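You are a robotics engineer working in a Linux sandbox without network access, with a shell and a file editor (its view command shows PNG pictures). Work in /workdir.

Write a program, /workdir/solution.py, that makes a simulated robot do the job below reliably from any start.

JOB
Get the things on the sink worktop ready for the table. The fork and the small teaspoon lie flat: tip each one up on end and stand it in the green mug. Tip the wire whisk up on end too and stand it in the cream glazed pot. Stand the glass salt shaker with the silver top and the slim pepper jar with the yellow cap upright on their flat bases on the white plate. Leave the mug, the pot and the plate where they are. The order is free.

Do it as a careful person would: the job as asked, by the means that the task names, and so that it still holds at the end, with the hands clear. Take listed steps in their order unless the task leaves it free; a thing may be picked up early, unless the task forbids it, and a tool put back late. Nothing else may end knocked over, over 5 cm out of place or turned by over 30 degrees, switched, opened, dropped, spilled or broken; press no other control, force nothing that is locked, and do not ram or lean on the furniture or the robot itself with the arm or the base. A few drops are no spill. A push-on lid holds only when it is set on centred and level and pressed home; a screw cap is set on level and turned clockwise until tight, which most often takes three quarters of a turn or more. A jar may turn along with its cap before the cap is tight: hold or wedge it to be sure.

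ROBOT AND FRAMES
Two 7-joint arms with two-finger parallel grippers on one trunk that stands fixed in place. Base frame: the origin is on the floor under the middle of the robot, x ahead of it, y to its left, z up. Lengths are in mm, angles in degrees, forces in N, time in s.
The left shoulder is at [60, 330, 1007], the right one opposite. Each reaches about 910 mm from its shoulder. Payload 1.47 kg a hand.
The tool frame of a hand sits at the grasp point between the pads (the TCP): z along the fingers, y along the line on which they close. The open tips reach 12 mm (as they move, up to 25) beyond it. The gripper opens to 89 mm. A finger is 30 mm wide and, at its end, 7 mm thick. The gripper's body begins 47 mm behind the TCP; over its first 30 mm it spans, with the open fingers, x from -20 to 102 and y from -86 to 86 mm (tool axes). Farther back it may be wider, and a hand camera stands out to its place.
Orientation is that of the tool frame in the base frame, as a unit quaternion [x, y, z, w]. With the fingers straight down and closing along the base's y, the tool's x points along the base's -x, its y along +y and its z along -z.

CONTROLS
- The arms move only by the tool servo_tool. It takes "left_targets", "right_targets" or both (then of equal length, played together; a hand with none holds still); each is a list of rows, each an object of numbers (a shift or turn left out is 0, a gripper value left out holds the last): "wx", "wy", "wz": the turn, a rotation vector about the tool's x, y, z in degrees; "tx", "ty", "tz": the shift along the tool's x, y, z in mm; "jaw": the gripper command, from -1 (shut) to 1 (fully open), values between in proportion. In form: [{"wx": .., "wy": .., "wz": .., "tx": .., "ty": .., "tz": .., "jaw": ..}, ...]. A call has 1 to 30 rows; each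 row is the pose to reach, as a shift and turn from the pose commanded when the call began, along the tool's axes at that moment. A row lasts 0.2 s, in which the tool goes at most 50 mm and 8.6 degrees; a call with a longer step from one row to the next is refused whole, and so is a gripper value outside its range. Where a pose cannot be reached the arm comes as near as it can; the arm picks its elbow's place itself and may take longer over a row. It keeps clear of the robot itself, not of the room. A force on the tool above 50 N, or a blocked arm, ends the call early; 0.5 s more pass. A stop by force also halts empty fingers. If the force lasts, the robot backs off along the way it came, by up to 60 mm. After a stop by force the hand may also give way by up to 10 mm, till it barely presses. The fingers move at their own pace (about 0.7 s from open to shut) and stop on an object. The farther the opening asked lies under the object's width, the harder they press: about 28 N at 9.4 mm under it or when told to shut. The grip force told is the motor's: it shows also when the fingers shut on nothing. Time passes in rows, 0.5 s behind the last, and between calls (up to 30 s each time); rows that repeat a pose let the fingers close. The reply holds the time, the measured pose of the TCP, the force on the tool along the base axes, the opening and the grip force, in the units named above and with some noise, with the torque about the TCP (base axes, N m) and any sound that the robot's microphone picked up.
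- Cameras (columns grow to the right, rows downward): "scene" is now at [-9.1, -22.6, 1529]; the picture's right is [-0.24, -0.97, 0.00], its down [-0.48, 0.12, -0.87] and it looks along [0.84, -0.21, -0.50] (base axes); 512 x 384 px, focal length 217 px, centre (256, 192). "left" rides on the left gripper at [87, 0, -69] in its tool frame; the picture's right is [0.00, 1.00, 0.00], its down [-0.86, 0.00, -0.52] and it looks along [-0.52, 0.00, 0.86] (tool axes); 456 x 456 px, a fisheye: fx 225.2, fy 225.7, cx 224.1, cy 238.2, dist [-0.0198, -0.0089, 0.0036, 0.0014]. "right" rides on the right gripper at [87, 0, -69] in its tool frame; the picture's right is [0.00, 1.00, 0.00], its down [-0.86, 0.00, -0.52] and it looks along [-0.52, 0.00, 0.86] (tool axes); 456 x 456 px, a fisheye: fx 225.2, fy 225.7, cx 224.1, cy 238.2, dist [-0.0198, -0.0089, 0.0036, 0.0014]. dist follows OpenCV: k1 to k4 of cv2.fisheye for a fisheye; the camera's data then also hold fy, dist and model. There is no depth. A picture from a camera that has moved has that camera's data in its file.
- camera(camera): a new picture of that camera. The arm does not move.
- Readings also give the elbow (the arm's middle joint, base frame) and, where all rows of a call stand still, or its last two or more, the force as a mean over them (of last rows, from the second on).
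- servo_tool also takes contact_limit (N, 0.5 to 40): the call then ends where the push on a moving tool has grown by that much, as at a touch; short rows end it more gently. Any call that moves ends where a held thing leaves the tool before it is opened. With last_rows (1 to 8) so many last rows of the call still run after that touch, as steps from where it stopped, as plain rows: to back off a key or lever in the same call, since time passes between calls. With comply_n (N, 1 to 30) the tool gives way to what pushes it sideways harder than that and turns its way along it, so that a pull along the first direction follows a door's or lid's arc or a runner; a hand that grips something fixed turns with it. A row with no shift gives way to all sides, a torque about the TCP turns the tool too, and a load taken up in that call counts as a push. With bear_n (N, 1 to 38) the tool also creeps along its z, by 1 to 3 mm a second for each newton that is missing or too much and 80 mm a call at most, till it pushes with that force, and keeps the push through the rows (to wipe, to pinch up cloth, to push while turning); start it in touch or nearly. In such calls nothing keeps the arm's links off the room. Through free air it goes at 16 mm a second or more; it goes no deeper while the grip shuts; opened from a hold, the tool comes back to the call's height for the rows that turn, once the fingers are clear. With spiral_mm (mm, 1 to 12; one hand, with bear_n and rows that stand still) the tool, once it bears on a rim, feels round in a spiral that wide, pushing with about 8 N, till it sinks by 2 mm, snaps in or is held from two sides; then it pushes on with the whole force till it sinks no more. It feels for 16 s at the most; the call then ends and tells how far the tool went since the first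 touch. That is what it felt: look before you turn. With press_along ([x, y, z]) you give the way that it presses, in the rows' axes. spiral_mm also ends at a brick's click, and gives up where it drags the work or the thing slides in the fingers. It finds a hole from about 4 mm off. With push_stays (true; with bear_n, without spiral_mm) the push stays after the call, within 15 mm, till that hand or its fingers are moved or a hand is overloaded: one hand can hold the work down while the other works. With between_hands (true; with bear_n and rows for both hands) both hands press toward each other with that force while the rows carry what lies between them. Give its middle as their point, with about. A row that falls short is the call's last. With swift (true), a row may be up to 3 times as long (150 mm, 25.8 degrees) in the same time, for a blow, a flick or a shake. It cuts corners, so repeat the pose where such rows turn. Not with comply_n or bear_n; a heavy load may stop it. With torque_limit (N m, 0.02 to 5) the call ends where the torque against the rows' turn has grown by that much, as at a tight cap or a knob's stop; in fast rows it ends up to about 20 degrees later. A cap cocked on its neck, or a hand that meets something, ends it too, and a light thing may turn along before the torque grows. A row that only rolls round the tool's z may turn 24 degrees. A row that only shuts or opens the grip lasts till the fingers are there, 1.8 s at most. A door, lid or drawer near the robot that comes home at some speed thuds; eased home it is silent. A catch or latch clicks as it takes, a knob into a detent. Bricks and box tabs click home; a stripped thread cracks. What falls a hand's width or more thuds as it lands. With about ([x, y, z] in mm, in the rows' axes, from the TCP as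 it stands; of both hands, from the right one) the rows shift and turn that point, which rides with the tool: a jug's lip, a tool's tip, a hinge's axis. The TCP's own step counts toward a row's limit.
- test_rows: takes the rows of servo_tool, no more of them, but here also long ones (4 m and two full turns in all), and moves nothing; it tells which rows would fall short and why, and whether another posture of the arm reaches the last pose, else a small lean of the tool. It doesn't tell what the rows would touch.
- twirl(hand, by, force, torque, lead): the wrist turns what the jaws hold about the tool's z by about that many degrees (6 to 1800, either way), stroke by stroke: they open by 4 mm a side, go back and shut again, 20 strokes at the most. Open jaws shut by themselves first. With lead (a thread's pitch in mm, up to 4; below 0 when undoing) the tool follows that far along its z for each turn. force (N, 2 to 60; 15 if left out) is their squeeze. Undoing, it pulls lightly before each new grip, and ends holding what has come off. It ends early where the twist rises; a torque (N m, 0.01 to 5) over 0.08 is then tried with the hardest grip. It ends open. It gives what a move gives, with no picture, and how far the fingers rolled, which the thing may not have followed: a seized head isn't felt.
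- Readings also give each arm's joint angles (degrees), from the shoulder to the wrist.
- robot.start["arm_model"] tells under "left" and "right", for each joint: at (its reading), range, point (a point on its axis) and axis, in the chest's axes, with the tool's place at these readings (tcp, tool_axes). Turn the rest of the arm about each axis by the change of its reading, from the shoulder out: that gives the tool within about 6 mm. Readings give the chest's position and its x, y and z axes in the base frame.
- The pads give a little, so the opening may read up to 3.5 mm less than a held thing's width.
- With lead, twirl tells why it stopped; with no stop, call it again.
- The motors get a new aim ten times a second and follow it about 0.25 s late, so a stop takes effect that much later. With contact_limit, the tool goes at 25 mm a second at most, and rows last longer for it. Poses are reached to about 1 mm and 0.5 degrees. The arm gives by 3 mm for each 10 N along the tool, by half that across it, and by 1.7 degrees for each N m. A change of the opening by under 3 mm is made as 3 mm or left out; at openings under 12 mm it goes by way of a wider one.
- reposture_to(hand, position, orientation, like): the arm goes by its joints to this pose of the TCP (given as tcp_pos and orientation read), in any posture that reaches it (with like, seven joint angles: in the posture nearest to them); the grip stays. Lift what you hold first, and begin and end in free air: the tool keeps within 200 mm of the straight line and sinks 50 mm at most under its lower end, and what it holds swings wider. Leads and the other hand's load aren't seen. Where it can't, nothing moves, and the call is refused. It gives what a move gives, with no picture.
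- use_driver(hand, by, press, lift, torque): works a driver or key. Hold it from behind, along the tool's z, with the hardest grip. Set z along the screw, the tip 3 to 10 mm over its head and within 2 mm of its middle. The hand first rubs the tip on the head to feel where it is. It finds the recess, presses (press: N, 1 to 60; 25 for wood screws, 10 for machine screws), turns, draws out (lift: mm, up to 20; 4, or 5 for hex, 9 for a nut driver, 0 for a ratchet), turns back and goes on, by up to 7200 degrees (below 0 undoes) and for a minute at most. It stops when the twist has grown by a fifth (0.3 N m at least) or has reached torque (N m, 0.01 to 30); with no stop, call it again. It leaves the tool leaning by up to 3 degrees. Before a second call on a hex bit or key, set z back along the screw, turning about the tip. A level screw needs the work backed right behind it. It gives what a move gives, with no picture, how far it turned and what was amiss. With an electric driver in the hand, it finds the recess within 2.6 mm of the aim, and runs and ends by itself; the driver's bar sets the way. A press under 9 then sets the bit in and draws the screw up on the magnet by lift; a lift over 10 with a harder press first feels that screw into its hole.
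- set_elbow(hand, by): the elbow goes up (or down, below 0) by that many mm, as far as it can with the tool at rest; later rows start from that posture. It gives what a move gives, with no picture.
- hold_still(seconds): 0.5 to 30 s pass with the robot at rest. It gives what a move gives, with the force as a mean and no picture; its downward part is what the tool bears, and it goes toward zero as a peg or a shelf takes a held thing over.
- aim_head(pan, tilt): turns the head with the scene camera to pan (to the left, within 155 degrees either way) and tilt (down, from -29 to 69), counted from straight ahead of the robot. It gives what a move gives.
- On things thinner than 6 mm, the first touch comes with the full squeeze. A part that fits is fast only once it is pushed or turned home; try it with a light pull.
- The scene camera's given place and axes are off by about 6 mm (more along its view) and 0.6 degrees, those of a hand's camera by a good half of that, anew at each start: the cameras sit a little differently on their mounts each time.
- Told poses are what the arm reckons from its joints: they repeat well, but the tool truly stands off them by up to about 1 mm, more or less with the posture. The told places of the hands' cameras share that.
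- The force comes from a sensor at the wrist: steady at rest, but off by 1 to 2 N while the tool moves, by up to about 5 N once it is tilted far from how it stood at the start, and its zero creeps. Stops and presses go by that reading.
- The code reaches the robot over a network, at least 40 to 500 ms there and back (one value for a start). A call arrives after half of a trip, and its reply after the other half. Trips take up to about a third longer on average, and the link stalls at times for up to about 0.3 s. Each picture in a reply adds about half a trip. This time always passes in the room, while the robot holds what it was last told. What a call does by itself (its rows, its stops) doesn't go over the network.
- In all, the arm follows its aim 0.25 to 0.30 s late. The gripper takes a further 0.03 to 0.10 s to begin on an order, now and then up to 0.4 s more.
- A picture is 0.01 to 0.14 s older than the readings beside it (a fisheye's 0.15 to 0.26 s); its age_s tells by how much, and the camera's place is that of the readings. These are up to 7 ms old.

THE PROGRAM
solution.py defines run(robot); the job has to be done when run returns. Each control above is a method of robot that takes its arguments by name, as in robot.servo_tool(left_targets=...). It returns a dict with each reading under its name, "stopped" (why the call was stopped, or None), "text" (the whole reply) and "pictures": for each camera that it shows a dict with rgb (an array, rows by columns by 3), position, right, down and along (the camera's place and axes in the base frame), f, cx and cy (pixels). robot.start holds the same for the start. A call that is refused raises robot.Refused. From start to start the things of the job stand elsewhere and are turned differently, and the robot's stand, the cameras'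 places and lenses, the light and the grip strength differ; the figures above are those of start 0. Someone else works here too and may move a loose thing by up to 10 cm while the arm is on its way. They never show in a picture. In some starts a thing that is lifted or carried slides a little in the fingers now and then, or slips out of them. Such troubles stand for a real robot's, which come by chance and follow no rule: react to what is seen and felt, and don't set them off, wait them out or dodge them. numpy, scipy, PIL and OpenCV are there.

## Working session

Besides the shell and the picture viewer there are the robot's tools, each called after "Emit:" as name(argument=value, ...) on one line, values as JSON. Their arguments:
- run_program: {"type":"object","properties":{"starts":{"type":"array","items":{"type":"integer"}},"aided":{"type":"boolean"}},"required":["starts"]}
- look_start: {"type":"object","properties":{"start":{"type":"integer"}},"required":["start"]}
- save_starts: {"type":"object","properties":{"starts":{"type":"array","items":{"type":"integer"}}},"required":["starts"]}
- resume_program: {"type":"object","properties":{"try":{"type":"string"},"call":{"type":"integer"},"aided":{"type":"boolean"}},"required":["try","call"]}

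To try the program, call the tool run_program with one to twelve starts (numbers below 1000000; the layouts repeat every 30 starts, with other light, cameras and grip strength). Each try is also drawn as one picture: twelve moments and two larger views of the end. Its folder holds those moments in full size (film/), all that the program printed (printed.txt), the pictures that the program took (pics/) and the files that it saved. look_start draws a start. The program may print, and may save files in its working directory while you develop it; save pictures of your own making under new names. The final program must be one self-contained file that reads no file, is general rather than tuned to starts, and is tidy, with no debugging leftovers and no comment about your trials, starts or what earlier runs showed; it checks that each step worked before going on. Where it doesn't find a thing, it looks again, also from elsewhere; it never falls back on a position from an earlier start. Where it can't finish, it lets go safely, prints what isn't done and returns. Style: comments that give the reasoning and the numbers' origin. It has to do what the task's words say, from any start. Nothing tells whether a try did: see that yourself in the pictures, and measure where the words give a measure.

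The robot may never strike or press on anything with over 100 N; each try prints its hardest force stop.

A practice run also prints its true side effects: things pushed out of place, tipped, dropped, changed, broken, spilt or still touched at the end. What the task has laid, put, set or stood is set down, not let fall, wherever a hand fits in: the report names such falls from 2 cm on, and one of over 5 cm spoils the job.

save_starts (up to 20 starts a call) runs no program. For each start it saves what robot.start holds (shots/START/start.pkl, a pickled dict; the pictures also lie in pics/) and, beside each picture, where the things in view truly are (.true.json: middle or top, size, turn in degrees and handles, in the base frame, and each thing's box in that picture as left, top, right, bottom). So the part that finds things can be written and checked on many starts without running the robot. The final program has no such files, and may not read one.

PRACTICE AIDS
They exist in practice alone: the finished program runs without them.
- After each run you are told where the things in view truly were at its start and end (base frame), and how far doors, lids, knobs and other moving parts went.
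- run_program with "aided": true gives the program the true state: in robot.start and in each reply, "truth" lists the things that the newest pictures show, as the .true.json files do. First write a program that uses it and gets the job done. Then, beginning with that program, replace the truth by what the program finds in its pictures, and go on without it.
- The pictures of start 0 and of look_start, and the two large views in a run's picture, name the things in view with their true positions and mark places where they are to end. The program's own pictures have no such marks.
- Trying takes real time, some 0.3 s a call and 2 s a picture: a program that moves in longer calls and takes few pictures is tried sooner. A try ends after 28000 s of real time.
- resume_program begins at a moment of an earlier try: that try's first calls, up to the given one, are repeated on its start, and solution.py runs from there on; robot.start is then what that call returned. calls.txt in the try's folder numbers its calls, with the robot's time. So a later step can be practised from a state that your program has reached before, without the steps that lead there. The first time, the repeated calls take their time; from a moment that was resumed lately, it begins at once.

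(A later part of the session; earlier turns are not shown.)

```bash
cd /workdir; cat src/50_plan.py
```

```text
# --------------------------------------------------------------------------- what is known of the scene

class Scene:
    """Where things are believed to be."""

    def __init__(self, worktop, arms):
        self.worktop, self.arms = worktop, arms
        self.vessels = {}     # vessel -> xy of its middle
        self.items = {}       # item -> frame
        self.placed = set()   # items that are in or on their vessel
        self.parked = {hand: parking_posture(arm, worktop) for hand, arm in arms.items()}

    def spot(self, x, y):
        """Points on the worktop, from its own coordinates."""
        return carried(self.worktop, np.c_[x, y, 0 * np.asarray(x)])

    def ground(self, xy):
        """The height on which a thing rests: the worktop, or the plate with its rising rim."""
        out = np.linalg.norm(xy - self.vessels.get(PLATE, np.inf), axis=-1)
        return np.interp(out, [PLATE.inner, PLATE.outer], [PLATE.floor, PLATE.rim], right=TOP)

    def drums(self, without=()):
        """The vessels as upright drums: x, y, radius, top."""
        drums = [(*xy, vessel.outer, vessel.rim) for vessel, xy in self.vessels.items() if vessel not in without]
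        if MUG in self.vessels and MUG not in without:      # its handle reaches 75 mm from the middle
            drums.append((*self.vessels[MUG], 75, MUG.rim - 8))
        return drums

    def room(self, hand, without=(), bare=None, other=None):
        """The obstacles for one arm, with the other one parked or in the posture `other`.

        Things `without` are left out, and the hand may dip into the mouth of the vessel `bare`.
        """
        drums, rods = self.drums([*without, bare]), []
        if len(self.vessels) < len(VESSELS):    # until they are found, the tallest may stand anywhere
            drums.append((*self.spot(305, 310)[0, :2], 440, POT.rim))
        if bare is not None:
            xy, half = self.vessels[bare], (bare.outer - bare.inner) / 2
            ring = np.r_[xy, bare.rim - half] + heading(np.arange(13) * np.pi / 6) * (bare.inner + half)
            rods += [np.r_[a, b, half] for a, b in zip(ring[:-1], ring[1:])]
            drums.append((*xy, 75 if bare is MUG else bare.outer, bare.rim - 2 * half - 5))
        for item, frame in self.items.items():
            if item not in without:
                rods += item.rods(frame)
        idle = other_hand(hand)
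        return Room(self.worktop, drums, rods + arm_rods(self.arms[idle], self.parked[idle] if other is None else other))

    def body(self, hand, width, **which):
        return Body(self.arms[hand], self.room(hand, **which), width)

    def terrain(self, without):
        """All that stands on the worktop but one item, as upright drums."""
        drums = [np.array(self.drums())]
        for item, frame in self.items.items():
            if item is not without:
                centres, radii = carried(frame, item.balls[:, :3]), item.balls[:, 3]
                drums.append(np.c_[centres[:, :2], radii + 3, centres[:, 2] + radii])
        return np.vstack(drums).astype(np.float32)


def other_hand(hand):
    return HANDS[hand == "left"]


def parking_posture(arm, worktop):
    """The hand high in front of its own shoulder, as far out as the fence allows."""
    x, y, z, yaw, tilt = grid([200, 280, 360], [210, 270, 330], [1350, 1450], np.radians([0, 30]), np.radians([0, 25]))
    index, q = arm.solve(pose(np.c_[x, arm.side * y, z], hand_turn(-arm.side * yaw, tilt)))
    gap = Body(arm, Room(worktop), OPEN).clearance(q)
    cost = (0.06 * np.maximum(40 - gap, 0) + (0.001 * x - 0.006 * y - 0.002 * z)[index]
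            + 0.3 * np.linalg.norm(q - arm.home, axis=1) + 3 * np.maximum(np.radians(14) - joint_room(q), 0))
    return q[np.argmin(cost)]


# --------------------------------------------------------------------------- choosing grips and places

HOVER = 75.0      # the hand waits this far over a grip: the tips are then above the tallest shaker
BACK_OFF = 55.0   # the open fingers draw back this far, which frees the thickest thing
CLEAR = 12.0      # a load passes this far over things: three times the error of their measured places
LEAN = np.radians(20)   # enough that a utensil comes to rest against the rim on the side that was chosen


def opening_for(item):
    """13 mm of room on each side of the thing, less than the gap between cutlery laid side by side."""
    return item.thick + 26.0


def release_for(item):
    """On the plate the other shaker is near, so the jaws open by only 7 mm a side."""
    return item.thick + 14.0 if item.stands else opening_for(item)


def grips_for(item, upright, anywhere=False):
    """Tool poses in the thing's frame, and what speaks against each.

    With `anywhere`, they are grips that serve only to move it on the worktop.
    """
    reach = tip_reach(item.thick)
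    if upright:
        tilt, x = grid(np.radians([0, 20, 35, 50, -20, -35, -50, -65]), item.grips)
        rot = inverse(erect(item, 0.0)) @ hand_turn(0.0, tilt)
        # The pads' middle lies some 14 mm behind the tips.
        return pose(item.centre_line(x) - rot[:, :, 2] * (reach - 14), rot), 0.5 * np.abs(tilt) + 0.2 * (tilt < 0)
    places, tilts = (item.middle, range(-48, 49, 12)) if anywhere else (item.grips, item.tilts)
    tilt, flip, rank = grid(np.radians(tilts), [0, 1], np.arange(len(places)))
    rot = hand_turn(0.0, tilt) @ turn(EZ, np.pi * flip)
    # A thin handle is pinched with the tips' lower corner on the worktop, a thick one about its axis.
    tip = item.centre_line(np.array(places, float)[rank]) + rot[:, :, 2] * 12 * item.round
    tip[:, 2] = np.maximum(tip[:, 2] * item.round, 15 * np.abs(np.sin(tilt)) + 3 * item.round)
    # Tilted pads hold less of a handle; with the camera over the handle's end the hand can come lower.
    cost = 0.4 * (tilt / np.abs(tilt).max()) ** 2 + 0.4 * flip * (not anywhere) + 0.2 * rank
    return pose(tip - rot[:, :, 2] * reach, rot), cost


def leaning_places(item, scene):
    """Frames in which a utensil has its foot on the vessel's floor and its handle just short of the rim."""
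    vessel = item.vessel
    yaw, side = grid(np.radians(np.arange(0, 360, 15)), np.radians(np.arange(0, 360, 30)))
    toward = yaw + np.pi + side      # side 0 leans toward the hand
    rot = turn(EZ, toward) @ turn(EY, LEAN) @ turn(EZ, -toward) @ erect(item, yaw)
    skin = (item.skin() - item.foot) @ inverse(rot)
    rise = vessel.floor - skin[..., 2].min(1)
    inside = skin[..., 2] + rise[:, None] < vessel.rim + 2
    # Slide it toward the rim, leaving a fifth of the radius: a handle that wedges there pushes the vessel away.
    along = (skin * heading(toward)[:, None]).sum(-1)
    across = (skin * heading(toward + np.pi / 2)[:, None]).sum(-1)
    slack = np.sqrt(np.maximum((0.8 * vessel.inner) ** 2 - across ** 2, 0)) - along
    slide = np.where(inside, slack, np.inf).min(1)
    foot = np.r_[scene.vessels[vessel], 0] + heading(toward) * slide[:, None] + rise[:, None] * EZ
    frames = pose(foot - apply(rot, item.foot), rot)
    # Flat cutlery rests best on its face; leaning on its edge it rolls over first.
    cost = (0.0 if item.round else 0.4) * np.abs(np.sin(side))
    for other in scene.placed:
        if other.vessel is vessel and other is not item:
            cost = cost + 0.1 * np.maximum(8 - way_down_gap(item, frames, other, scene.items[other]), 0)
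    return frames, cost


def way_down_gap(item, frames, other, other_frame):
    """How near a thing comes to another while it is lowered into its place."""
    own, theirs = carried(frames, item.skin()), carried(other_frame, other.skin())
    d = own[:, :, None] - theirs
    d[..., 2] = np.maximum(d[..., 2], 0)     # on the way it passes through all higher places
    return np.linalg.norm(d, axis=-1).min((1, 2))


def plate_places(item, scene):
    """Frames in which a shaker stands on the plate's flat middle, with room for the other one."""
    # 30 mm from the middle the base stays 7 mm inside the flat, and two opposite shakers are 17 mm apart.
    where, yaw = grid(np.radians(np.arange(0, 360, 45)), np.radians(np.arange(0, 360, 20)))
    xy = scene.vessels[PLATE] + 30 * heading(where)[:, :2]
    gap = np.full(len(xy), np.inf)
    for other, frame in scene.items.items():
        if other is not item:
            balls = np.linalg.norm(xy[:, None] - carried(frame, other.balls[:, :3])[:, :2], axis=-1) - other.balls[:, 3]
            gap = np.minimum(gap, balls.min(1) - item.half_width(item.ends[1]))
    cost = 0.1 * np.maximum(20 - gap, 0)
    if not any(other.stands for other in scene.placed - {item}):
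        # The first one goes to the far side, out of the way of the hand that brings the second.
        cost += 1 - heading(where)[:, :2] @ unit(scene.vessels[PLATE])
    return standing(item, xy, yaw, PLATE.floor)[gap > 7], cost[gap > 7]


def places_for(item, scene):
    return plate_places(item, scene) if item.stands else leaning_places(item, scene)


def within_reach(arm, tools):
    """Joint 7's axis passes the wrist 247 mm behind the TCP and 76 mm from its centre, which reaches 646 mm."""
    return np.linalg.norm(tools[:, :3, 3] - 247 * tools[:, :3, 2] - arm.shoulder, axis=1) < 722


def good_postures(body, tools, keep=3, step=7.5, bent=WRIST_BENT):
    """The best few postures for each tool pose: index of the pose, posture, and what speaks against it."""
    near = np.flatnonzero(within_reach(body.arm, tools))
    index, q = body.arm.solve(tools[near], step)
    # Unfolded postures with the elbow up are the easiest to get into and out of.
    plain = (np.abs(q[:, 0]) < np.radians(110)) & (np.abs(q[:, 2]) < np.radians(120)) & (q[:, 5] > bent)
    index, q = near[index[plain]], q[plain]
    gap = body.arm_clearance(q) if len(q) else np.zeros(0)
    cost = (0.04 * np.maximum(35 - gap, 0) + 3 * np.maximum(np.radians(14) - joint_room(q), 0)
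            + 0.12 * (q[:, 0] ** 2 + q[:, 2] ** 2) + 0.04 * q[:, 4] ** 2)
    order = np.lexsort((cost, index))
    order = order[gap[order] > 12]
    rank = np.arange(len(order)) - np.searchsorted(index[order], index[order])
    # Neighbours in cost are nearly the same posture, so every third is taken.
    order = order[(rank % 3 == 0) & (rank < 3 * keep)]
    return index[order], q[order], cost[order]


class Visit:
    """The hand comes down from `above`, where q is a good posture, to `tool`, and leaves for `away`."""

    def __init__(self, body, frame, tool, above, away, q, cost):
        self.body, self.frame, self.tool, self.above, self.away = body, frame, tool, above, away
        self.q, self.cost = q, cost

    @cached_property
    def posture(self):
        """The posture at `tool`, or None if the arm cannot go there and away."""
        q = self.body.can_follow(self.q, self.tool)
        return None if q is None or self.body.can_follow(q, self.away) is None else q


def visits(body, frames, grips, cost, rise, away, most, bent):
    """For each grip, the best visits to any of the frames; `away` gives the pose to leave for."""
    f, g = grid(np.arange(len(frames)), np.arange(len(grips)))
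    tools = frames[f] @ grips[g]
    cost = np.broadcast_to(cost, (len(frames), len(grips))).ravel()
    live = np.flatnonzero(within_reach(body.arm, tools))
    gap = body.hand_clearance(tools[live], touching=True)
    live, gap = live[gap > 2], gap[gap > 2]
    for others in (away(tools[live]), shifted(tools[live], 0.3 * rise * EZ), shifted(tools[live], rise * EZ)):
        gap = np.minimum(gap, body.hand_clearance(others, touching=True))
    live, gap = live[gap > 2], gap[gap > 2]
    solvable = np.unique(body.arm.solve(tools[live], 10.0)[0])
    live, gap = live[solvable], gap[solvable]
    index, q, total = good_postures(body, shifted(tools[live], rise * EZ), bent=bent)
    total = total + cost[live[index]] + 0.05 * np.maximum(12 - gap[index], 0)
    found = [[] for _ in grips]
    for k in np.argsort(total):
        n = live[index[k]]
        if len(found[g[n]]) < most:
            found[g[n]].append(Visit(body, frames[f[n]], tools[n], shifted(tools[n], rise * EZ), away(tools[n]),
                                     q[k], total[k]))
    return found


def picks(scene, hand, item, frames, grips, cost, most=40):
    body = scene.body(hand, opening_for(item), without=[item])
    return visits(body, frames, grips, cost, HOVER, lambda t: shifted(t, 30 * EZ), most, WRIST_BENT)


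def settings(scene, hand, item, frames, grips, cost, vessel):
    """Visits that set the thing down in the given frames: in its vessel, or (None) on the worktop."""
    body = scene.body(hand, release_for(item), without=[item], bare=vessel if vessel in (MUG, POT) else None)
    rise = CLEAR + (vessel.rim - vessel.floor if vessel else 0)
    return visits(body, frames, grips, cost[:, None], rise, lambda t: shifted(t, -BACK_OFF * t[..., :3, 2]), 80, -np.pi)


def pairings(takes, puts, start):
    """(cost, grip's index, take, put) for the likeliest pairs with the same grip."""
    pairs = []
    for g, (some_takes, some_puts) in enumerate(zip(takes, puts)):
        if some_takes and some_puts:
            qa, qb = np.array([v.q for v in some_takes]), np.array([v.q for v in some_puts])
            first = [v.cost for v in some_takes] + 0.05 * np.linalg.norm(qa - start, axis=1)
            cost = first[:, None] + [v.cost for v in some_puts] + 0.25 * np.linalg.norm(qa[:, None] - qb, axis=-1)
            # The best put for each take and the other way round, so that one bad visit does not spoil all.
            chosen = {(a, b) for a, b in enumerate(cost.argmin(1))} | {(a, b) for b, a in enumerate(cost.argmin(0))}
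            pairs += [(cost[a, b], g, some_takes[a], some_puts[b]) for a, b in sorted(chosen)]
    return pairs


# --------------------------------------------------------------------------- carrying

CARRY_STEP = 25.0     # mm a row, that is 125 mm a second: too slow to topple a shaker that slips


def lift_over(terrain, centres, radii):
    """How far each set of balls (..., n, 3) has to be raised to pass over all the drums."""
    p, radii = centres.astype(np.float32), (radii + CLEAR).astype(np.float32)
    need = TOP + radii - p[..., 2]
    for x, y, radius, top in terrain:
        under = radii ** 2 - np.maximum(np.hypot(p[..., 0] - x, p[..., 1] - y) - radius, 0) ** 2
        need = np.where(under > 0, np.maximum(need, top + np.sqrt(np.abs(under)) - p[..., 2]), need)
    return need.max(-1)


def fall_risk(scene, terrain, item, frames):
    """Roughly the chance that a thing which slips out in these frames ends beyond recovery."""
    middle = carried(frames, item.balls[:, :3].mean(0)[None])[..., 0, :]
    drop = np.maximum(middle[..., 2] - TOP - (45 if item.stands else 10), 0)
    scatter = 12 + (0.6 if item.stands else 0.25) * drop
    reach = np.min([np.linalg.norm((middle - arm.shoulder)[..., :2], axis=-1) for arm in scene.arms.values()], 0)
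    crowd = (np.linalg.norm(middle[..., None, :2] - terrain[:, :2], axis=-1) - terrain[:, 2]).min(-1)
    # Over the edge all is lost; beyond 820 mm or close to other things it is hard to take again.
    return (expit(-Room(scene.worktop).on_top(middle) / scatter) + 0.6 * expit((reach - 820) / scatter)
            + 0.15 * expit((30 - crowd) / scatter) + (0.003 if item.stands else 0.0003) * drop)


def carry_ways(item, start, goal, count=160, steps=36):
    """Random ways from one frame to another at their own heights: a curve, a turn about the vertical, a tipping."""
    rng = np.random.default_rng(0)
    s = np.linspace(0, 1, steps)
    whole = Rotation.from_matrix(goal[:3, :3] @ start[:3, :3].T).as_quat()
    yaw = (2 * np.arctan2(whole[2], whole[3]) + np.pi) % (2 * np.pi) - np.pi
    tip = Rotation.from_matrix(turn(EZ, -yaw) @ goal[:3, :3] @ start[:3, :3].T).as_rotvec()
    # A far turn may have to go the other way round, to stay within the range of the wrist.
    yaw = yaw - 2 * np.pi * np.sign(yaw) * (abs(yaw) > 1.6) * (np.arange(count)[:, None] % 2)

    def timing():
        begin = rng.uniform(0, 0.55, (count, 1))
        return ramp((s - begin) / rng.uniform(0.4, 1 - begin))

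    rot = turn(EZ, yaw * timing()) @ turn(unit(tip), np.linalg.norm(tip) * timing()) @ start[:3, :3]
    middle = item.balls[:, :3].mean(0)
    a, b = carried(start, middle[None])[0], carried(goal, middle[None])[0]
    bends = rng.normal(size=(2, count, 1, 3)) * rng.uniform(0, 170, (count, 1, 1)) * [1, 1, 0]
    t = s[:, None]
    curve = a + t * (b - a) + 3 * t * (1 - t) * ((1 - t) * bends[0] + t * bends[1])
    return pose(curve - rot @ middle, rot), (np.arange(count) % 4 == 3)[:, None] * rng.uniform(0, 120, (count, 1)) * np.sin(np.pi * s)


def plan_carry(scene, item, grip, frame, q, put):
    """(cost, tool poses) from the posture q, with the thing in `frame`, to a pose over `put`; None if there is no way.

    A thing can slip at any moment. So it is kept low, and over open worktop where it can be taken again.
    """
    body, terrain = put.body, scene.terrain(item)
    frames, extra = carry_ways(item, frame, put.frame)
    balls = np.vstack([item.balls, np.c_[carried(grip, hand_balls(item.thick)[:, :3]), hand_balls(item.thick)[:, 3]]])
    height = frames[..., 2, 3] + lift_over(terrain, carried(frames, balls[:, :3]), balls[:, 3]) + extra
    height[:, 0] = np.maximum(height[:, 0], frame[2, 3])
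    height[:, -1] = np.maximum(height[:, -1], put.frame[2, 3] + (put.above - put.tool)[2, 3])
    # Start each climb early enough, at a slope of two, and one step before the obstacle.
    run = np.cumsum(np.pad(CARRY_STEP * row_lengths(frames @ grip, CARRY_STEP), ((0, 0), (1, 0))), 1)
    apart = np.maximum(np.abs(run[:, :, None] - run[:, None]) - run[:, -1:, None] / run.shape[1], 0)
    frames[..., 2, 3] = (height[:, None] - 2 * apart).max(-1)
    tools = np.concatenate([np.broadcast_to(frame @ grip, (len(frames), 1, 4, 4)), frames @ grip], 1)
    cost = (row_lengths(tools, CARRY_STEP) * (0.02 + 0.3 * fall_risk(scene, terrain, item, frames))).sum(1)
    cost += 100 * ~within_reach(body.arm, tools.reshape(-1, 4, 4)).reshape(len(tools), -1).all(1)
    # The safest ways, and some others in case that the arm can follow none of those.
    order = np.argsort(cost)
    order = np.r_[order[:20], order[20::7]]
    tools, cost = tools[order], cost[order]
    down = tools[:, -1:] + np.linspace(0, 1, 9)[1:, None, None] * (put.tool - tools[:, -1:])
    path, fine = body.arm.follow(q, np.concatenate([tools, down], 1))
    gap = body.arm_clearance(path[:, ::2]).min(1)
    cost += 0.04 * np.maximum(30 - gap, 0) + 4 * np.maximum(np.radians(8) - joint_room(path).min(1), 0)
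    for k in [k for k in np.argsort(cost) if fine[k] and gap[k] > 8][:3]:
        if body.can_follow(q, *tools[k, 1:], put.tool, put.away) is not None:
            return cost[k], tools[k, 1:]
    return None


# --------------------------------------------------------------------------- whole plans

class Plan:
    def __init__(self, hand, grip, take, put, vessel):
        self.hand, self.grip, self.take, self.put, self.vessel = hand, grip, take, put, vessel


def spins_of(item, frame):
    """The frames that look the same as this one: a standing shaker can be taken from any side."""
    if not is_upright(item, frame):
        return frame[None]
    foot = foot_of(item, frame)
    return standing(item, np.tile(foot[:2], (24, 1)), np.radians(np.arange(0, 360, 15)), foot[2])


def plan_between(scene, item, grips, grip_cost, frames, frame_cost, vessel):
    """How to take a thing where it is and set it down in one of the frames; None if neither arm can."""
    pairs = []
    for hand in HANDS:
        takes = picks(scene, hand, item, spins_of(item, scene.items[item]), grips, grip_cost)
        takes = [[v for v in some[:12] if v.posture is not None] for some in takes]
        usable = [g for g, some in enumerate(takes) if some]
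        if usable:
            puts = settings(scene, hand, item, frames, grips[usable], frame_cost, vessel)
            found = pairings([takes[g] for g in usable], puts, scene.parked[hand])
            pairs += [(cost, usable[g], take, put, hand) for cost, g, take, put in found]
    tried, plans = [], []
    for cost, g, take, put, hand in sorted(pairs, key=lambda pair: pair[0])[:600]:
        # Working out a carry takes a while, so pairs much like one already tried are passed over.
        key = np.r_[take.q, put.q, 9 * (hand == "left")]
        if any(np.abs(key - old).max() < 0.3 for old in tried) or put.posture is None:
            continue
        tried.append(key)
        carry = plan_carry(scene, item, grips[g], take.frame, take.posture, put)
        if carry is not None:
            plans.append((cost + carry[0], Plan(hand, grips[g], take, put, vessel)))
        if len(plans) == 4 or len(tried) == 14:
            break
    return min(plans, key=lambda plan: plan[0])[1] if plans else None


def plan_transfer(scene, item):
    """How to put a thing in its place in one go."""
    grips = grips_for(item, is_upright(item, scene.items[item]))
    return plan_between(scene, item, *grips, *places_for(item, scene), item.vessel)


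def plan_relay(scene, item):
    """How to lay a thing on a free spot of the worktop from which it can be put in its place."""
    frame = scene.items[item]
    upright = is_upright(item, frame)
    x, y, yaw = grid(np.arange(110, DEPTH - 80, 55), np.arange(90, FREE_LENGTH - 80, 55), np.radians(np.arange(0, 360, 30)))
    xy = scene.spot(x, y)[:, :2]
    spots = standing(item, xy, yaw) if upright else lying(xy, yaw)
    room, balls = scene.room("left", without=[item]), carried(spots, item.balls[:, :3])
    free = (room.on_top(balls).min(1) > 40) & (room.clearance(balls, item.balls[:, 3], top=False) > 25)
    spots = spots[free]
    grips, grip_cost = grips_for(item, upright)
    places, place_cost = places_for(item, scene)
    onward = []
    for hand in HANDS:
        puts = settings(scene, hand, item, places, grips, place_cost, item.vessel)
        usable = [g for g, some in enumerate(puts) if any(v.posture is not None for v in some[:10])]
        usable = sorted(usable, key=lambda g: grip_cost[g] + puts[g][0].cost)[:4]
        if usable:
            cost = np.array([grip_cost[g] + puts[g][0].cost for g in usable])
            for g, some in zip(usable, picks(scene, hand, item, spots, grips[usable], cost, 400)):
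                ends = np.array([v.q for v in puts[g][:30]])
                onward += [(v.cost + 0.4 * np.linalg.norm(v.q - ends, axis=1).min(), v.frame) for v in some]
    if not onward:
        return None
    onward.sort(key=lambda entry: entry[0])
    first = np.sort(np.unique(np.array([frame for _, frame in onward]), axis=0, return_index=True)[1])[:150]
    spot_cost, spots = (np.array([onward[k][column] for k in first]) for column in (0, 1))
    return plan_between(scene, item, *grips_for(item, upright, anywhere=True), spots, spot_cost, None)
```

```bash
cd /workdir; cat src/60_see.py src/65_match.py src/70_find.py
```

```text
# --------------------------------------------------------------------------- pictures

SIZE = 520        # pictures are redrawn in stereographic projection, which is quick to compute and keeps angles
FOCAL = 450.0     # twice the cameras' focal length keeps their resolution
BINS = 12         # edge directions
PIXELS = np.float32(np.dstack(np.indices((SIZE, SIZE))[::-1]))
PLANE = (PIXELS - SIZE / 2) / FOCAL
RAYS = unit(np.dstack([2 * PLANE, 1 - (PLANE ** 2).sum(-1)]))


def blur(image, sigma):
    return cv2.GaussianBlur(image, (0, 0), sigma)


def gripper_mask(rays, width):
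    """Which rays of a hand's camera (in the tool's axes) meet its own gripper; 4 mm allow for the mount's error."""
    balls = hand_balls(width)[len(BODY_BALLS):]
    to = balls[:, :3] - CAMERA
    limit = np.cos(np.arcsin((balls[:, 3] + 4) / np.linalg.norm(to, axis=1)))
    return (np.float32(rays) @ np.float32(unit(to).T) > limit).any(-1) | (rays[..., 0] < -2 * rays[..., 2])


class View:
    """A picture with its camera's pose, reduced to its edges."""

    def __init__(self, picture, tool=None, width=OPEN):
        self.eye = np.array(picture["position"], float)
        self.axes = np.array([picture["right"], picture["down"], picture["along"]], float)
        angle = np.arccos(RAYS[..., 2])
        if picture.get("model") == "fisheye":
            radius = angle * np.polyval([*picture["dist"][::-1], 1], angle ** 2)
        else:
            radius = np.tan(np.minimum(angle, 1.3))
        source = unit(PLANE) * radius[..., None] * [picture["f"], picture.get("fy", picture["f"])]
        source = np.float32(source + [picture["cx"], picture["cy"]])
        self.rgb = cv2.remap(np.float32(picture["rgb"]), source, None, cv2.INTER_CUBIC, borderMode=cv2.BORDER_REPLICATE)
        # The fisheye's round field ends at about 63 degrees.
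        self.free = (angle < 1.07) & (source > 0).all(-1) & (source < np.array(picture["rgb"].shape[1::-1]) - 1).all(-1)
        if tool is not None:
            self.free &= ~gripper_mask(RAYS @ self.axes @ tool[:3, :3], width)
        self.edges = self._edges()
        self._evidence = {}

    def project(self, points):
        d = (np.float32(points) - np.float32(self.eye)) @ np.float32(self.axes.T)
        scale = FOCAL / (np.sqrt(np.einsum("...i,...i", d, d)) + d[..., 2] + 1e-3)
        return d[..., :2] * scale[..., None] + SIZE / 2

    def _edges(self):
        """The crests of the colour gradient, as a strength from 0 to 1 for each direction."""
        smooth = blur(self.rgb, 0.8)
        gx, gy = (cv2.Sobel(smooth, cv2.CV_32F, *order, scale=1 / 8) for order in ((1, 0), (0, 1)))
        a, b = blur((gx * gx - gy * gy).mean(-1), 0.7), blur((2 * gx * gy).mean(-1), 0.7)
        slope, normal = np.sqrt(np.hypot(a, b)), np.arctan2(b, a) / 2
        step = np.dstack([np.cos(normal), np.sin(normal)])
        beside = [cv2.remap(slope, PIXELS + k * step, None, cv2.INTER_LINEAR) for k in (1, -1, 3, -3)]
        # Blurred reflections in the worktop are steep too, but have no crest that stands out.
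        height = (slope >= np.maximum(*beside[:2])) * np.maximum(slope - np.minimum(*beside[2:]), 0)
        grain = np.percentile(slope[self.free & (smooth.min(-1) < 250)], 25)
        strength = self.free * height ** 4 / (height ** 4 + (2 * grain + 0.6) ** 4)
        off = normal[..., None] + np.pi / 2 - np.float32(np.arange(BINS) * np.pi / BINS)
        return np.float32(strength[..., None] * np.exp(-(np.sin(off) / 0.33) ** 2))

    def sample(self, image, points):
        """An image's values where points appear; 0 where they are out of sight."""
        column, row = np.moveaxis(np.clip(self.project(points) + 0.5, 0, SIZE - 1).astype(np.int32), -1, 0)
        return image[row, column] * self.free[row, column]

    @cached_property
    def yellow(self):
        """The fence's brown has far less green in it than the jar's cap, and the floor far more blue."""
        red, green, blue = np.moveaxis(blur(self.rgb, 1.0) + 8, -1, 0)
        return ramp((green / red - 0.68) / 0.12) * ramp(((green - blue) / green - 0.33) / 0.17)

    def evidence(self, sigma):
        """For each pixel and direction, what speaks for an outline passing there, give or take sigma pixels."""
        level = max(round(2 * np.log2(sigma)), 0)
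        if level not in self._evidence:
            sigma = 2 ** (level / 2)
            near = np.minimum(blur(self.edges, sigma) * PAR['gain'] * sigma, 1)
            # An edge counts for little where such edges are all about, and a missing one where glare hides it.
            small = cv2.resize(near, None, fx=0.25, fy=0.25, interpolation=cv2.INTER_AREA)
            clutter = cv2.resize(blur(small, PAR['blur'] + sigma), (SIZE, SIZE))
            glare = blur(np.float32(self.rgb.min(-1) > 244), 2)[..., None]
            self._evidence[level] = np.float16(near * (1 - PAR['alpha'] * clutter) - PAR['lam'] * (1 - PAR['glare'] * glare))
        return self._evidence[level]


PAR = dict(gain=3.0, blur=3, alpha=1.0, lam=0.3, glare=0.7)


# --------------------------------------------------------------------------- matching outlines

FINE = 2.0     # mm by which an edge may lie off its place: about the error of the outlines and of a camera's mount


class Outline:
    """The lines along which a picture should show a thing's edges, as strokes of rows; a row begins with x, y, z."""

    def __init__(self, strokes, middle, radius):
        self.strokes, self.middle, self.radius = [np.array(stroke, float) for stroke in strokes], middle, radius

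    def rows(self, spacing):
        """Evenly spaced rows, and which of them are joined to the next."""
        rows, joined = [], []
        for stroke in self.strokes:
            at = np.r_[0, np.cumsum(np.linalg.norm(np.diff(stroke[:, :3], axis=0), axis=1))]
            t = np.linspace(0, at[-1], int(at[-1] / spacing + 2.5))
            rows.append(np.stack([np.interp(t, at, column) for column in stroke.T], -1))
            joined.append(t < t[-1])
        return np.float32(np.vstack(rows)), np.flatnonzero(np.concatenate(joined))


class Flat(Outline):
    """Cutlery shows both its edges and the end of its handle; a fork also the gaps between its tines."""

    def __init__(self, item, tines=None):
        x, width = item.profile[:, 0], item.profile[:, 1:2]
        edges = [item.centre_line(x) + share * width * EY for share in (1, -1, 0.35, -0.35)]
        strokes = edges[:2] + [[edges[0][0], edges[1][0]]] + [edge[x >= tines] for edge in edges[2:] if tines]
        super().__init__(strokes, item.centre_line(0), np.ptp(item.ends) / 2)

    def trace(self, rows, frames, eye):
        return carried(frames, rows), np.ones((len(frames), len(rows)), bool)


class Round(Outline):
    """A solid of revolution, by (height, radius) along an axis from its foot.

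    It shows the flanks of its walls, the near half of `rings`, the far side of rings `inside` it, and
    the whole of a ring round a face that looks at the camera: `tops` look up the axis, `bases` down.
    """

    def __init__(self, walls, rings=(), tops=(), bases=(), inside=(), item=None):
        self.foot, self.up = (np.zeros(3), EZ) if item is None else (item.foot, item.up)
        strokes = []
        for face, span, circles in ((0, 180, rings), (1, 180, tops), (-1, 180, bases), (1, 80, inside)):
            angle = np.radians(180 + np.linspace(-span, span, 41))
            for height, radius in circles:     # a row is x, y, z, radius, slope, flank, face
                strokes.append(np.c_[heading(angle) * radius + height * EZ, np.tile([radius, 0, 0, face], (41, 1))])
        for wall in walls:
            for (z0, r0), (z1, r1) in zip(wall[:-1], wall[1:]):
                slope = (r1 - r0) / (z1 - z0)
                strokes += [[(0, 0, z0, r0, slope, flank, 0), (0, 0, z1, r1, slope, flank, 0)] for flank in (1, -1)]
        height, radius = np.vstack(strokes).max(0)[2:4]
        super().__init__(strokes, self.foot + self.up * height / 2, np.hypot(height / 2, radius))

    def trace(self, rows, frames, eye):
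        x, y, z, radius, slope, flank, face = rows.T
        foot, up = carried(frames, np.float32(self.foot[None])), (frames[:, :3, :3] @ np.float32(self.up))[:, None]
        height = ((eye - foot) * up).sum(-1)
        out = eye - foot - height[..., None] * up
        far = np.linalg.norm(out, axis=-1) + 1e-3
        out = out / far[..., None]
        # The cosine of the angle round the axis at which the wall turns away from the camera.
        limit = (radius + slope * (height - z)) / far
        cos = np.clip(limit, -1, 1)
        x, y = np.where(flank, radius * cos, x), np.where(flank, radius * flank * np.sqrt(1 - cos * cos), y)
        shown = np.where(flank, np.abs(limit) < 1, (x > limit * radius) | (face * (height - z) > 0))
        return foot + np.stack([x, y, z + 0 * x], -1) @ np.concatenate([out, np.cross(up, out), up], 1), shown


# Each line is where edges gather when many pictures of the thing are laid over each other.
OUTLINES = {
    MUG: Round([[(0, 38.5), (65, 39.5), (78, 42)]], rings=[(2, 38)], tops=[(80, 43), (80, 39)]),
    POT: Round([[(0, 75), (95, 98), (180, 100)], [(190, 107), (212, 107)]], rings=[(3, 74), (215, 93)],
               tops=[(211, 107)], inside=[(186, 88)]),
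    PLATE: Round([], tops=[(19.5, 100)]),
    SPOON: Flat(SPOON),
    FORK: Flat(FORK, tines=50),
    WHISK: Round([[(7, 13), (25, 24), (50, 27), (75, 24), (105, 17), (135, 8), (163, 4)], [(164, 10.3), (278, 10.3)]],
                 rings=[(164, 10.3)], tops=[(278, 10.3)], item=WHISK),
    SALT: Round([[(0, 18), (30, 18), (50, 16), (78, 16)]], rings=[(50, 16), (66, 15.5)], tops=[(77, 15.5)],
                bases=[(0, 18)], item=SALT),
    PEPPER: Round([[(3, 21.3), (72, 21.3)], [(85, 19), (103, 19)]], rings=[(71, 20.5), (85, 19.3)], tops=[(103, 18.3)],
                  bases=[(3, 20)], item=PEPPER),
}


def match(view, free, outline, frames, tolerance):
    """For each frame: the evidence summed along the outline, its length in sight, and its whole length (pixels)."""
    rows, joined = outline.rows(2.5 * tolerance + 2)
    frames, eye = np.float32(frames), np.float32(view.eye)
    middles = carried(frames, np.float32(outline.middle[None]))[:, 0]
    distance = np.linalg.norm(middles - eye, axis=1)
    off_centre = np.linalg.norm(view.project(middles) - SIZE / 2, axis=1)
    live = np.flatnonzero(off_centre < SIZE / 2 + 0.3 * FOCAL * outline.radius / distance)
    sums = np.zeros((3, len(frames)))
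    if len(live) == 0:
        return sums
    evidence = view.evidence(tolerance * FOCAL / 2 / np.percentile(distance[live], 30)).ravel()
    for part in np.array_split(live, len(live) * len(rows) // 60000 + 1):
        points, shown = outline.trace(rows, frames[part], eye)
        pixels = view.project(points)
        a, step = pixels[:, joined], pixels[:, joined + 1] - pixels[:, joined]
        column, row = np.moveaxis(np.clip(a + step / 2 + 0.5, 0, SIZE - 1).astype(np.int32), -1, 0)
        direction = (np.arctan2(step[..., 1], step[..., 0]) * (BINS / np.pi) + (2 * BINS + 0.5)).astype(np.int32) % BINS
        length = np.sqrt(step[..., 0] ** 2 + step[..., 1] ** 2) * (shown[:, joined] & shown[:, joined + 1])
        index = row * SIZE + column
        seen = length * free.ravel()[index]
        sums[:, part] = (seen * evidence[index * BINS + direction]).sum(1), seen.sum(1), length.sum(1)
    return sums


def climb(score, values, steps, rounds):
    """Moves each row of parameters uphill, by ever smaller steps."""
    moves = np.stack(grid(*[(0, -1, 1)] * len(steps)), -1)
    moves = moves[np.abs(moves).sum(1) <= 3 - (len(steps) > 3)] * steps
    for _ in range(rounds):
        trials = values[:, None] + moves
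        scores = score(trials.reshape(-1, len(steps))).reshape(len(values), -1)
        values, moves = trials[np.arange(len(values)), scores.argmax(1)], moves / 1.6
    return values, scores.max(1)


def search(score, values, steps, coarse, fine):
    """The best few distinct parameters, from a grid with these steps; score takes parameters and a tolerance."""
    steps = np.array(steps, float)
    values = values[np.argsort(-score(values, coarse))[:200]]
    values, scores = climb(lambda v: score(v, (coarse + fine) / 2), values, steps / 2, 2)
    best = []
    for row in values[np.argsort(-scores)]:
        if len(best) < 8 and all(np.abs((row - other) / steps).max() > 0.7 for other in best):
            best.append(row)
    values, scores = climb(lambda v: score(v, fine), np.array(best), steps / 3, 3)
    return values[np.argsort(-scores)]


# --------------------------------------------------------------------------- finding things

def find_worktop(views, near=None):
    """The worktop's frame, from its three free edges: the steel is paler than all that lies beyond them."""
    along, across = np.arange(20, 1100, 40.0), np.arange(15, DEPTH, 20.0)
    edge = np.vstack([np.c_[0 * along, along], np.c_[0 * along + DEPTH, along], np.c_[across, 0 * across]])
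    inward = np.repeat([EX, -EX, EY], [len(along), len(along), len(across)], 0)
    edge = np.c_[edge, 0 * edge[:, 0]] - [DEPTH / 2, FREE_LENGTH / 2, 0]
    pale = [np.log(blur(view.rgb, 0.7).min(-1).clip(0) + 20) for view in views]

    def score(values, tolerance):
        frames, total = np.float32(lying(values[:, :2], values[:, 2])), 0
        for view, image in zip(views, pale):
            inner, outer = (view.sample(image, carried(frames, np.float32(edge + side * tolerance * inward))) for side in (1, -1))
            total = total + (np.tanh((inner - outer) / 0.4) * (inner * outer > 0)).mean(-1)
        return total

    if near is None:    # the robot stands about square to it, with the middle of the free part in reach
        yaws = np.radians(np.add.outer([0, 90, 180, 270], [-3, 0, 3])).ravel()
        values = np.stack(grid(np.arange(450, 950, 20.0), np.arange(-450, 450, 20.0), yaws), -1)
    else:
        middle = carried(near, np.array([[DEPTH / 2, FREE_LENGTH / 2, 0]]))[0]
        values = np.array([[middle[0], middle[1], np.arctan2(near[1, 0], near[0, 0])]])
    best = search(score, values, (20, 20, 0.05), 20, 7 if near is None else 4)[0]
    frame = lying(best[:2], best[2]) @ pose([-DEPTH / 2, -FREE_LENGTH / 2, 0], np.eye(3))
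    return frame, score(best[None], 7)[0] / len(views)


def open_area(view, known):
    """The part of a view that the `known` things leave free."""
    covered = np.zeros((SIZE, SIZE), np.uint8)
    for thing, frame in known.items():
        outline = OUTLINES[thing]
        to = carried(frame, outline.middle[None])[0] - view.eye
        if unit(to) @ view.axes[2] < 0.2:
            continue
        if thing in VESSELS:
            pieces = outline.trace(outline.rows(10)[0], np.float32(frame[None]), np.float32(view.eye))[0]
        else:
            rings = carried(frame, thing.skin()).reshape(40, -1, 3)
            pieces = [rings[k:k + 4].reshape(-1, 3) for k in range(0, 39, 3)]
        for piece in pieces:
            hull = cv2.convexHull(np.int32(view.project(piece).round()))
            cv2.polylines(covered, [hull], True, 1, int(6 * FOCAL / np.linalg.norm(to)) + 3)    # 6 mm to each side
            if thing is not PLATE:     # things may be on the plate or in front of it
                cv2.fillConvexPoly(covered, hull, 1)
    return view.free & (covered == 0)


class Rating:
    """How well a view shows a thing in given frames, leaving out what the `known` things cover."""

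    def __init__(self, scene, thing, view, known):
        self.thing, self.view = thing, view
        rays = RAYS @ view.axes
        inside = Room(scene.worktop).on_top(view.eye + rays * (TOP - view.eye[2]) / np.minimum(rays[..., 2:], -1e-3))
        # The worktop's own edge would pass for a handle or a flank; only what stands is seen against the room.
        free = open_area(view, known)
        self.free = {False: free & (inside > 14), True: free & ((inside > 14) | (inside < -10))}

    def __call__(self, frames, tolerance):
        """The mean evidence along the outline, and the share of the outline that is in sight."""
        thing, view = self.thing, self.view
        upright = thing in VESSELS or is_upright(thing, frames[0])
        evidence, seen, whole = match(view, self.free[upright], OUTLINES[thing], frames, tolerance)
        if thing in (SALT, PEPPER):
            yellow = view.sample(view.yellow, carried(frames, thing.centre_line([thing.ends[0] + 8])))[:, 0]
            evidence = evidence + seen * (0.15 * (yellow - 0.6) if thing is PEPPER else -0.3 * yellow)
        # An outline of few pixels says less, since it fits by chance more easily.
        return np.array([evidence, seen]) / np.maximum(whole, 250)


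def resting(scene, thing, values):
    """Frames on the worktop or the plate, from rows of x, y and, for a thing that lies, its yaw."""
    if thing in VESSELS:
        return lying(values, 0.0)
    z = scene.ground(values[:, :2])[:, None]
    return lying(values[:, :2], values[:, 2], z) if values.shape[1] == 3 else standing(thing, values, 0.0, z)


def values_of(thing, frame):
    if thing in VESSELS:
        return frame[:2, 3]
    if is_upright(thing, frame):
        return foot_of(thing, frame)[:2]
    return np.r_[frame[:2, 3], np.arctan2(frame[1, 0], frame[0, 0])]


class Fit:
    """A thing fitted to each view by itself, within about 10 mm: the cameras' mounts are off, each in its own way."""

    def __init__(self, scene, ratings, values):
        thing, fits, rated = ratings[0].thing, [], []
        for rating in ratings:
            fit = climb(lambda v: rating(resting(scene, thing, v), FINE)[0], values[None],
                        np.array([4, 4, 0.04])[:len(values)], 4)[0]
            fits.append(fit[0])
            rated.append(rating(resting(scene, thing, fit), FINE)[:, 0])
        scores, seen = np.array(rated).T
        distances = [np.linalg.norm(rating.view.eye - np.r_[values[:2], TOP]) for rating in ratings]
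        weights = np.maximum(scores, 1e-3) ** 2 / np.square(distances)
        self.frame = resting(scene, thing, np.average(fits, 0, weights)[None])[0]
        self.total, self.quality, self.seen = scores.sum(), scores.max(), seen.max()


def seek(scene, ratings, around, reach):
    """The best fit of a thing at rest within `reach` of a point."""
    thing, span = ratings[0].thing, np.arange(4, 700, 9.0)
    spots = scene.spot(*grid(span, span))
    spots = spots[(Room(scene.worktop).on_top(spots) > 0) & (np.linalg.norm(spots[:, :2] - around, axis=1) < reach), :2]
    index, yaw = grid(np.arange(len(spots)), np.radians(np.arange(0, 360, 9)))

    def best_of(values):
        found = search(lambda v, tolerance: sum(rating(resting(scene, thing, v), tolerance)[0] for rating in ratings),
                       values, (9, 9, 0.16)[:values.shape[1]], 5.5, FINE)
        return max((Fit(scene, ratings, row) for row in found[:5]), key=lambda fit: fit.total)

    if thing in (SPOON, FORK, WHISK):
        return best_of(np.c_[spots[index], yaw])
    return best_of(spots)


class Sunk(Outline):
    """A utensil's outline without the part that the wall of its vessel hides."""

    def __init__(self, item, xy):
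        self.vessel, self.xy = item.vessel, np.float32(xy)
        # In the pot the whisk mirrors the brown wall, all but the upper part of its handle.
        self.whole = Round([[(225, 9.5), (278, 9.5)]], tops=[(278, 9.3)], item=WHISK) if item is WHISK else OUTLINES[item]
        super().__init__(self.whole.strokes, self.whole.middle, self.whole.radius)

    def trace(self, rows, frames, eye):
        points, shown = self.whole.trace(rows, frames, eye)
        below = self.vessel.rim - points[..., 2]
        crossing = points[..., :2] + (below / (eye[2] - points[..., 2]))[..., None] * (eye[:2] - points[..., :2])
        return points, shown & ((below < 0) | (np.linalg.norm(crossing - self.xy, axis=-1) < self.vessel.inner - 4))


def leaning(item, xy, values):
    """Frames of a utensil that rests against its vessel's rim.

    A row gives the direction of that place on the rim, how far the foot is set back from the middle,
    aside and off the floor, and the turn about its own length.
    """
    vessel, (toward, back, aside, up, roll) = item.vessel, values.T
    foot = -back[:, None] * heading(toward) + aside[:, None] * heading(toward + np.pi / 2) + (vessel.floor + up)[:, None] * EZ
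    line = unit(vessel.inner * heading(toward) + vessel.rim * EZ - foot)
    rot = turn(EZ, np.arctan2(line[:, 1], line[:, 0])) @ turn(EY, np.arccos(line[:, 2])) @ erect(item, roll)
    return pose(foot + np.r_[xy, 0] - apply(rot, item.foot), rot)


def seek_inside(scene, item, views, known):
    """The best frame for a utensil in its vessel, and the mean evidence for it in the views."""
    xy, size = scene.vessels[item.vessel], item.vessel.inner
    outline, free = Sunk(item, xy), [open_area(view, known) for view in views]

    def score(values, tolerance):
        sums = [match(view, area, outline, leaning(item, xy, values), tolerance) for view, area in zip(views, free)]
        each = [evidence / np.maximum(whole, 150) for evidence, _, whole in sums]
        # A line of the floor or the sink may fit in one view, but hardly in all.
        return (np.mean(each, 0) + np.min(each, 0)) / 2

    values = np.stack(grid(np.radians(np.arange(0, 360, 6)), size * np.linspace(-0.1, 0.7, 5),
                           size * np.linspace(-0.5, 0.5, 5), [-4, 10], [0] if item.round else np.arange(6) * np.pi / 3), -1)
    best = search(score, values, (0.1, size / 4, size / 4, 12, 1), 5, 2.5)[:1]
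    return leaning(item, xy, best)[0], score(best, 2.5)[0]
```

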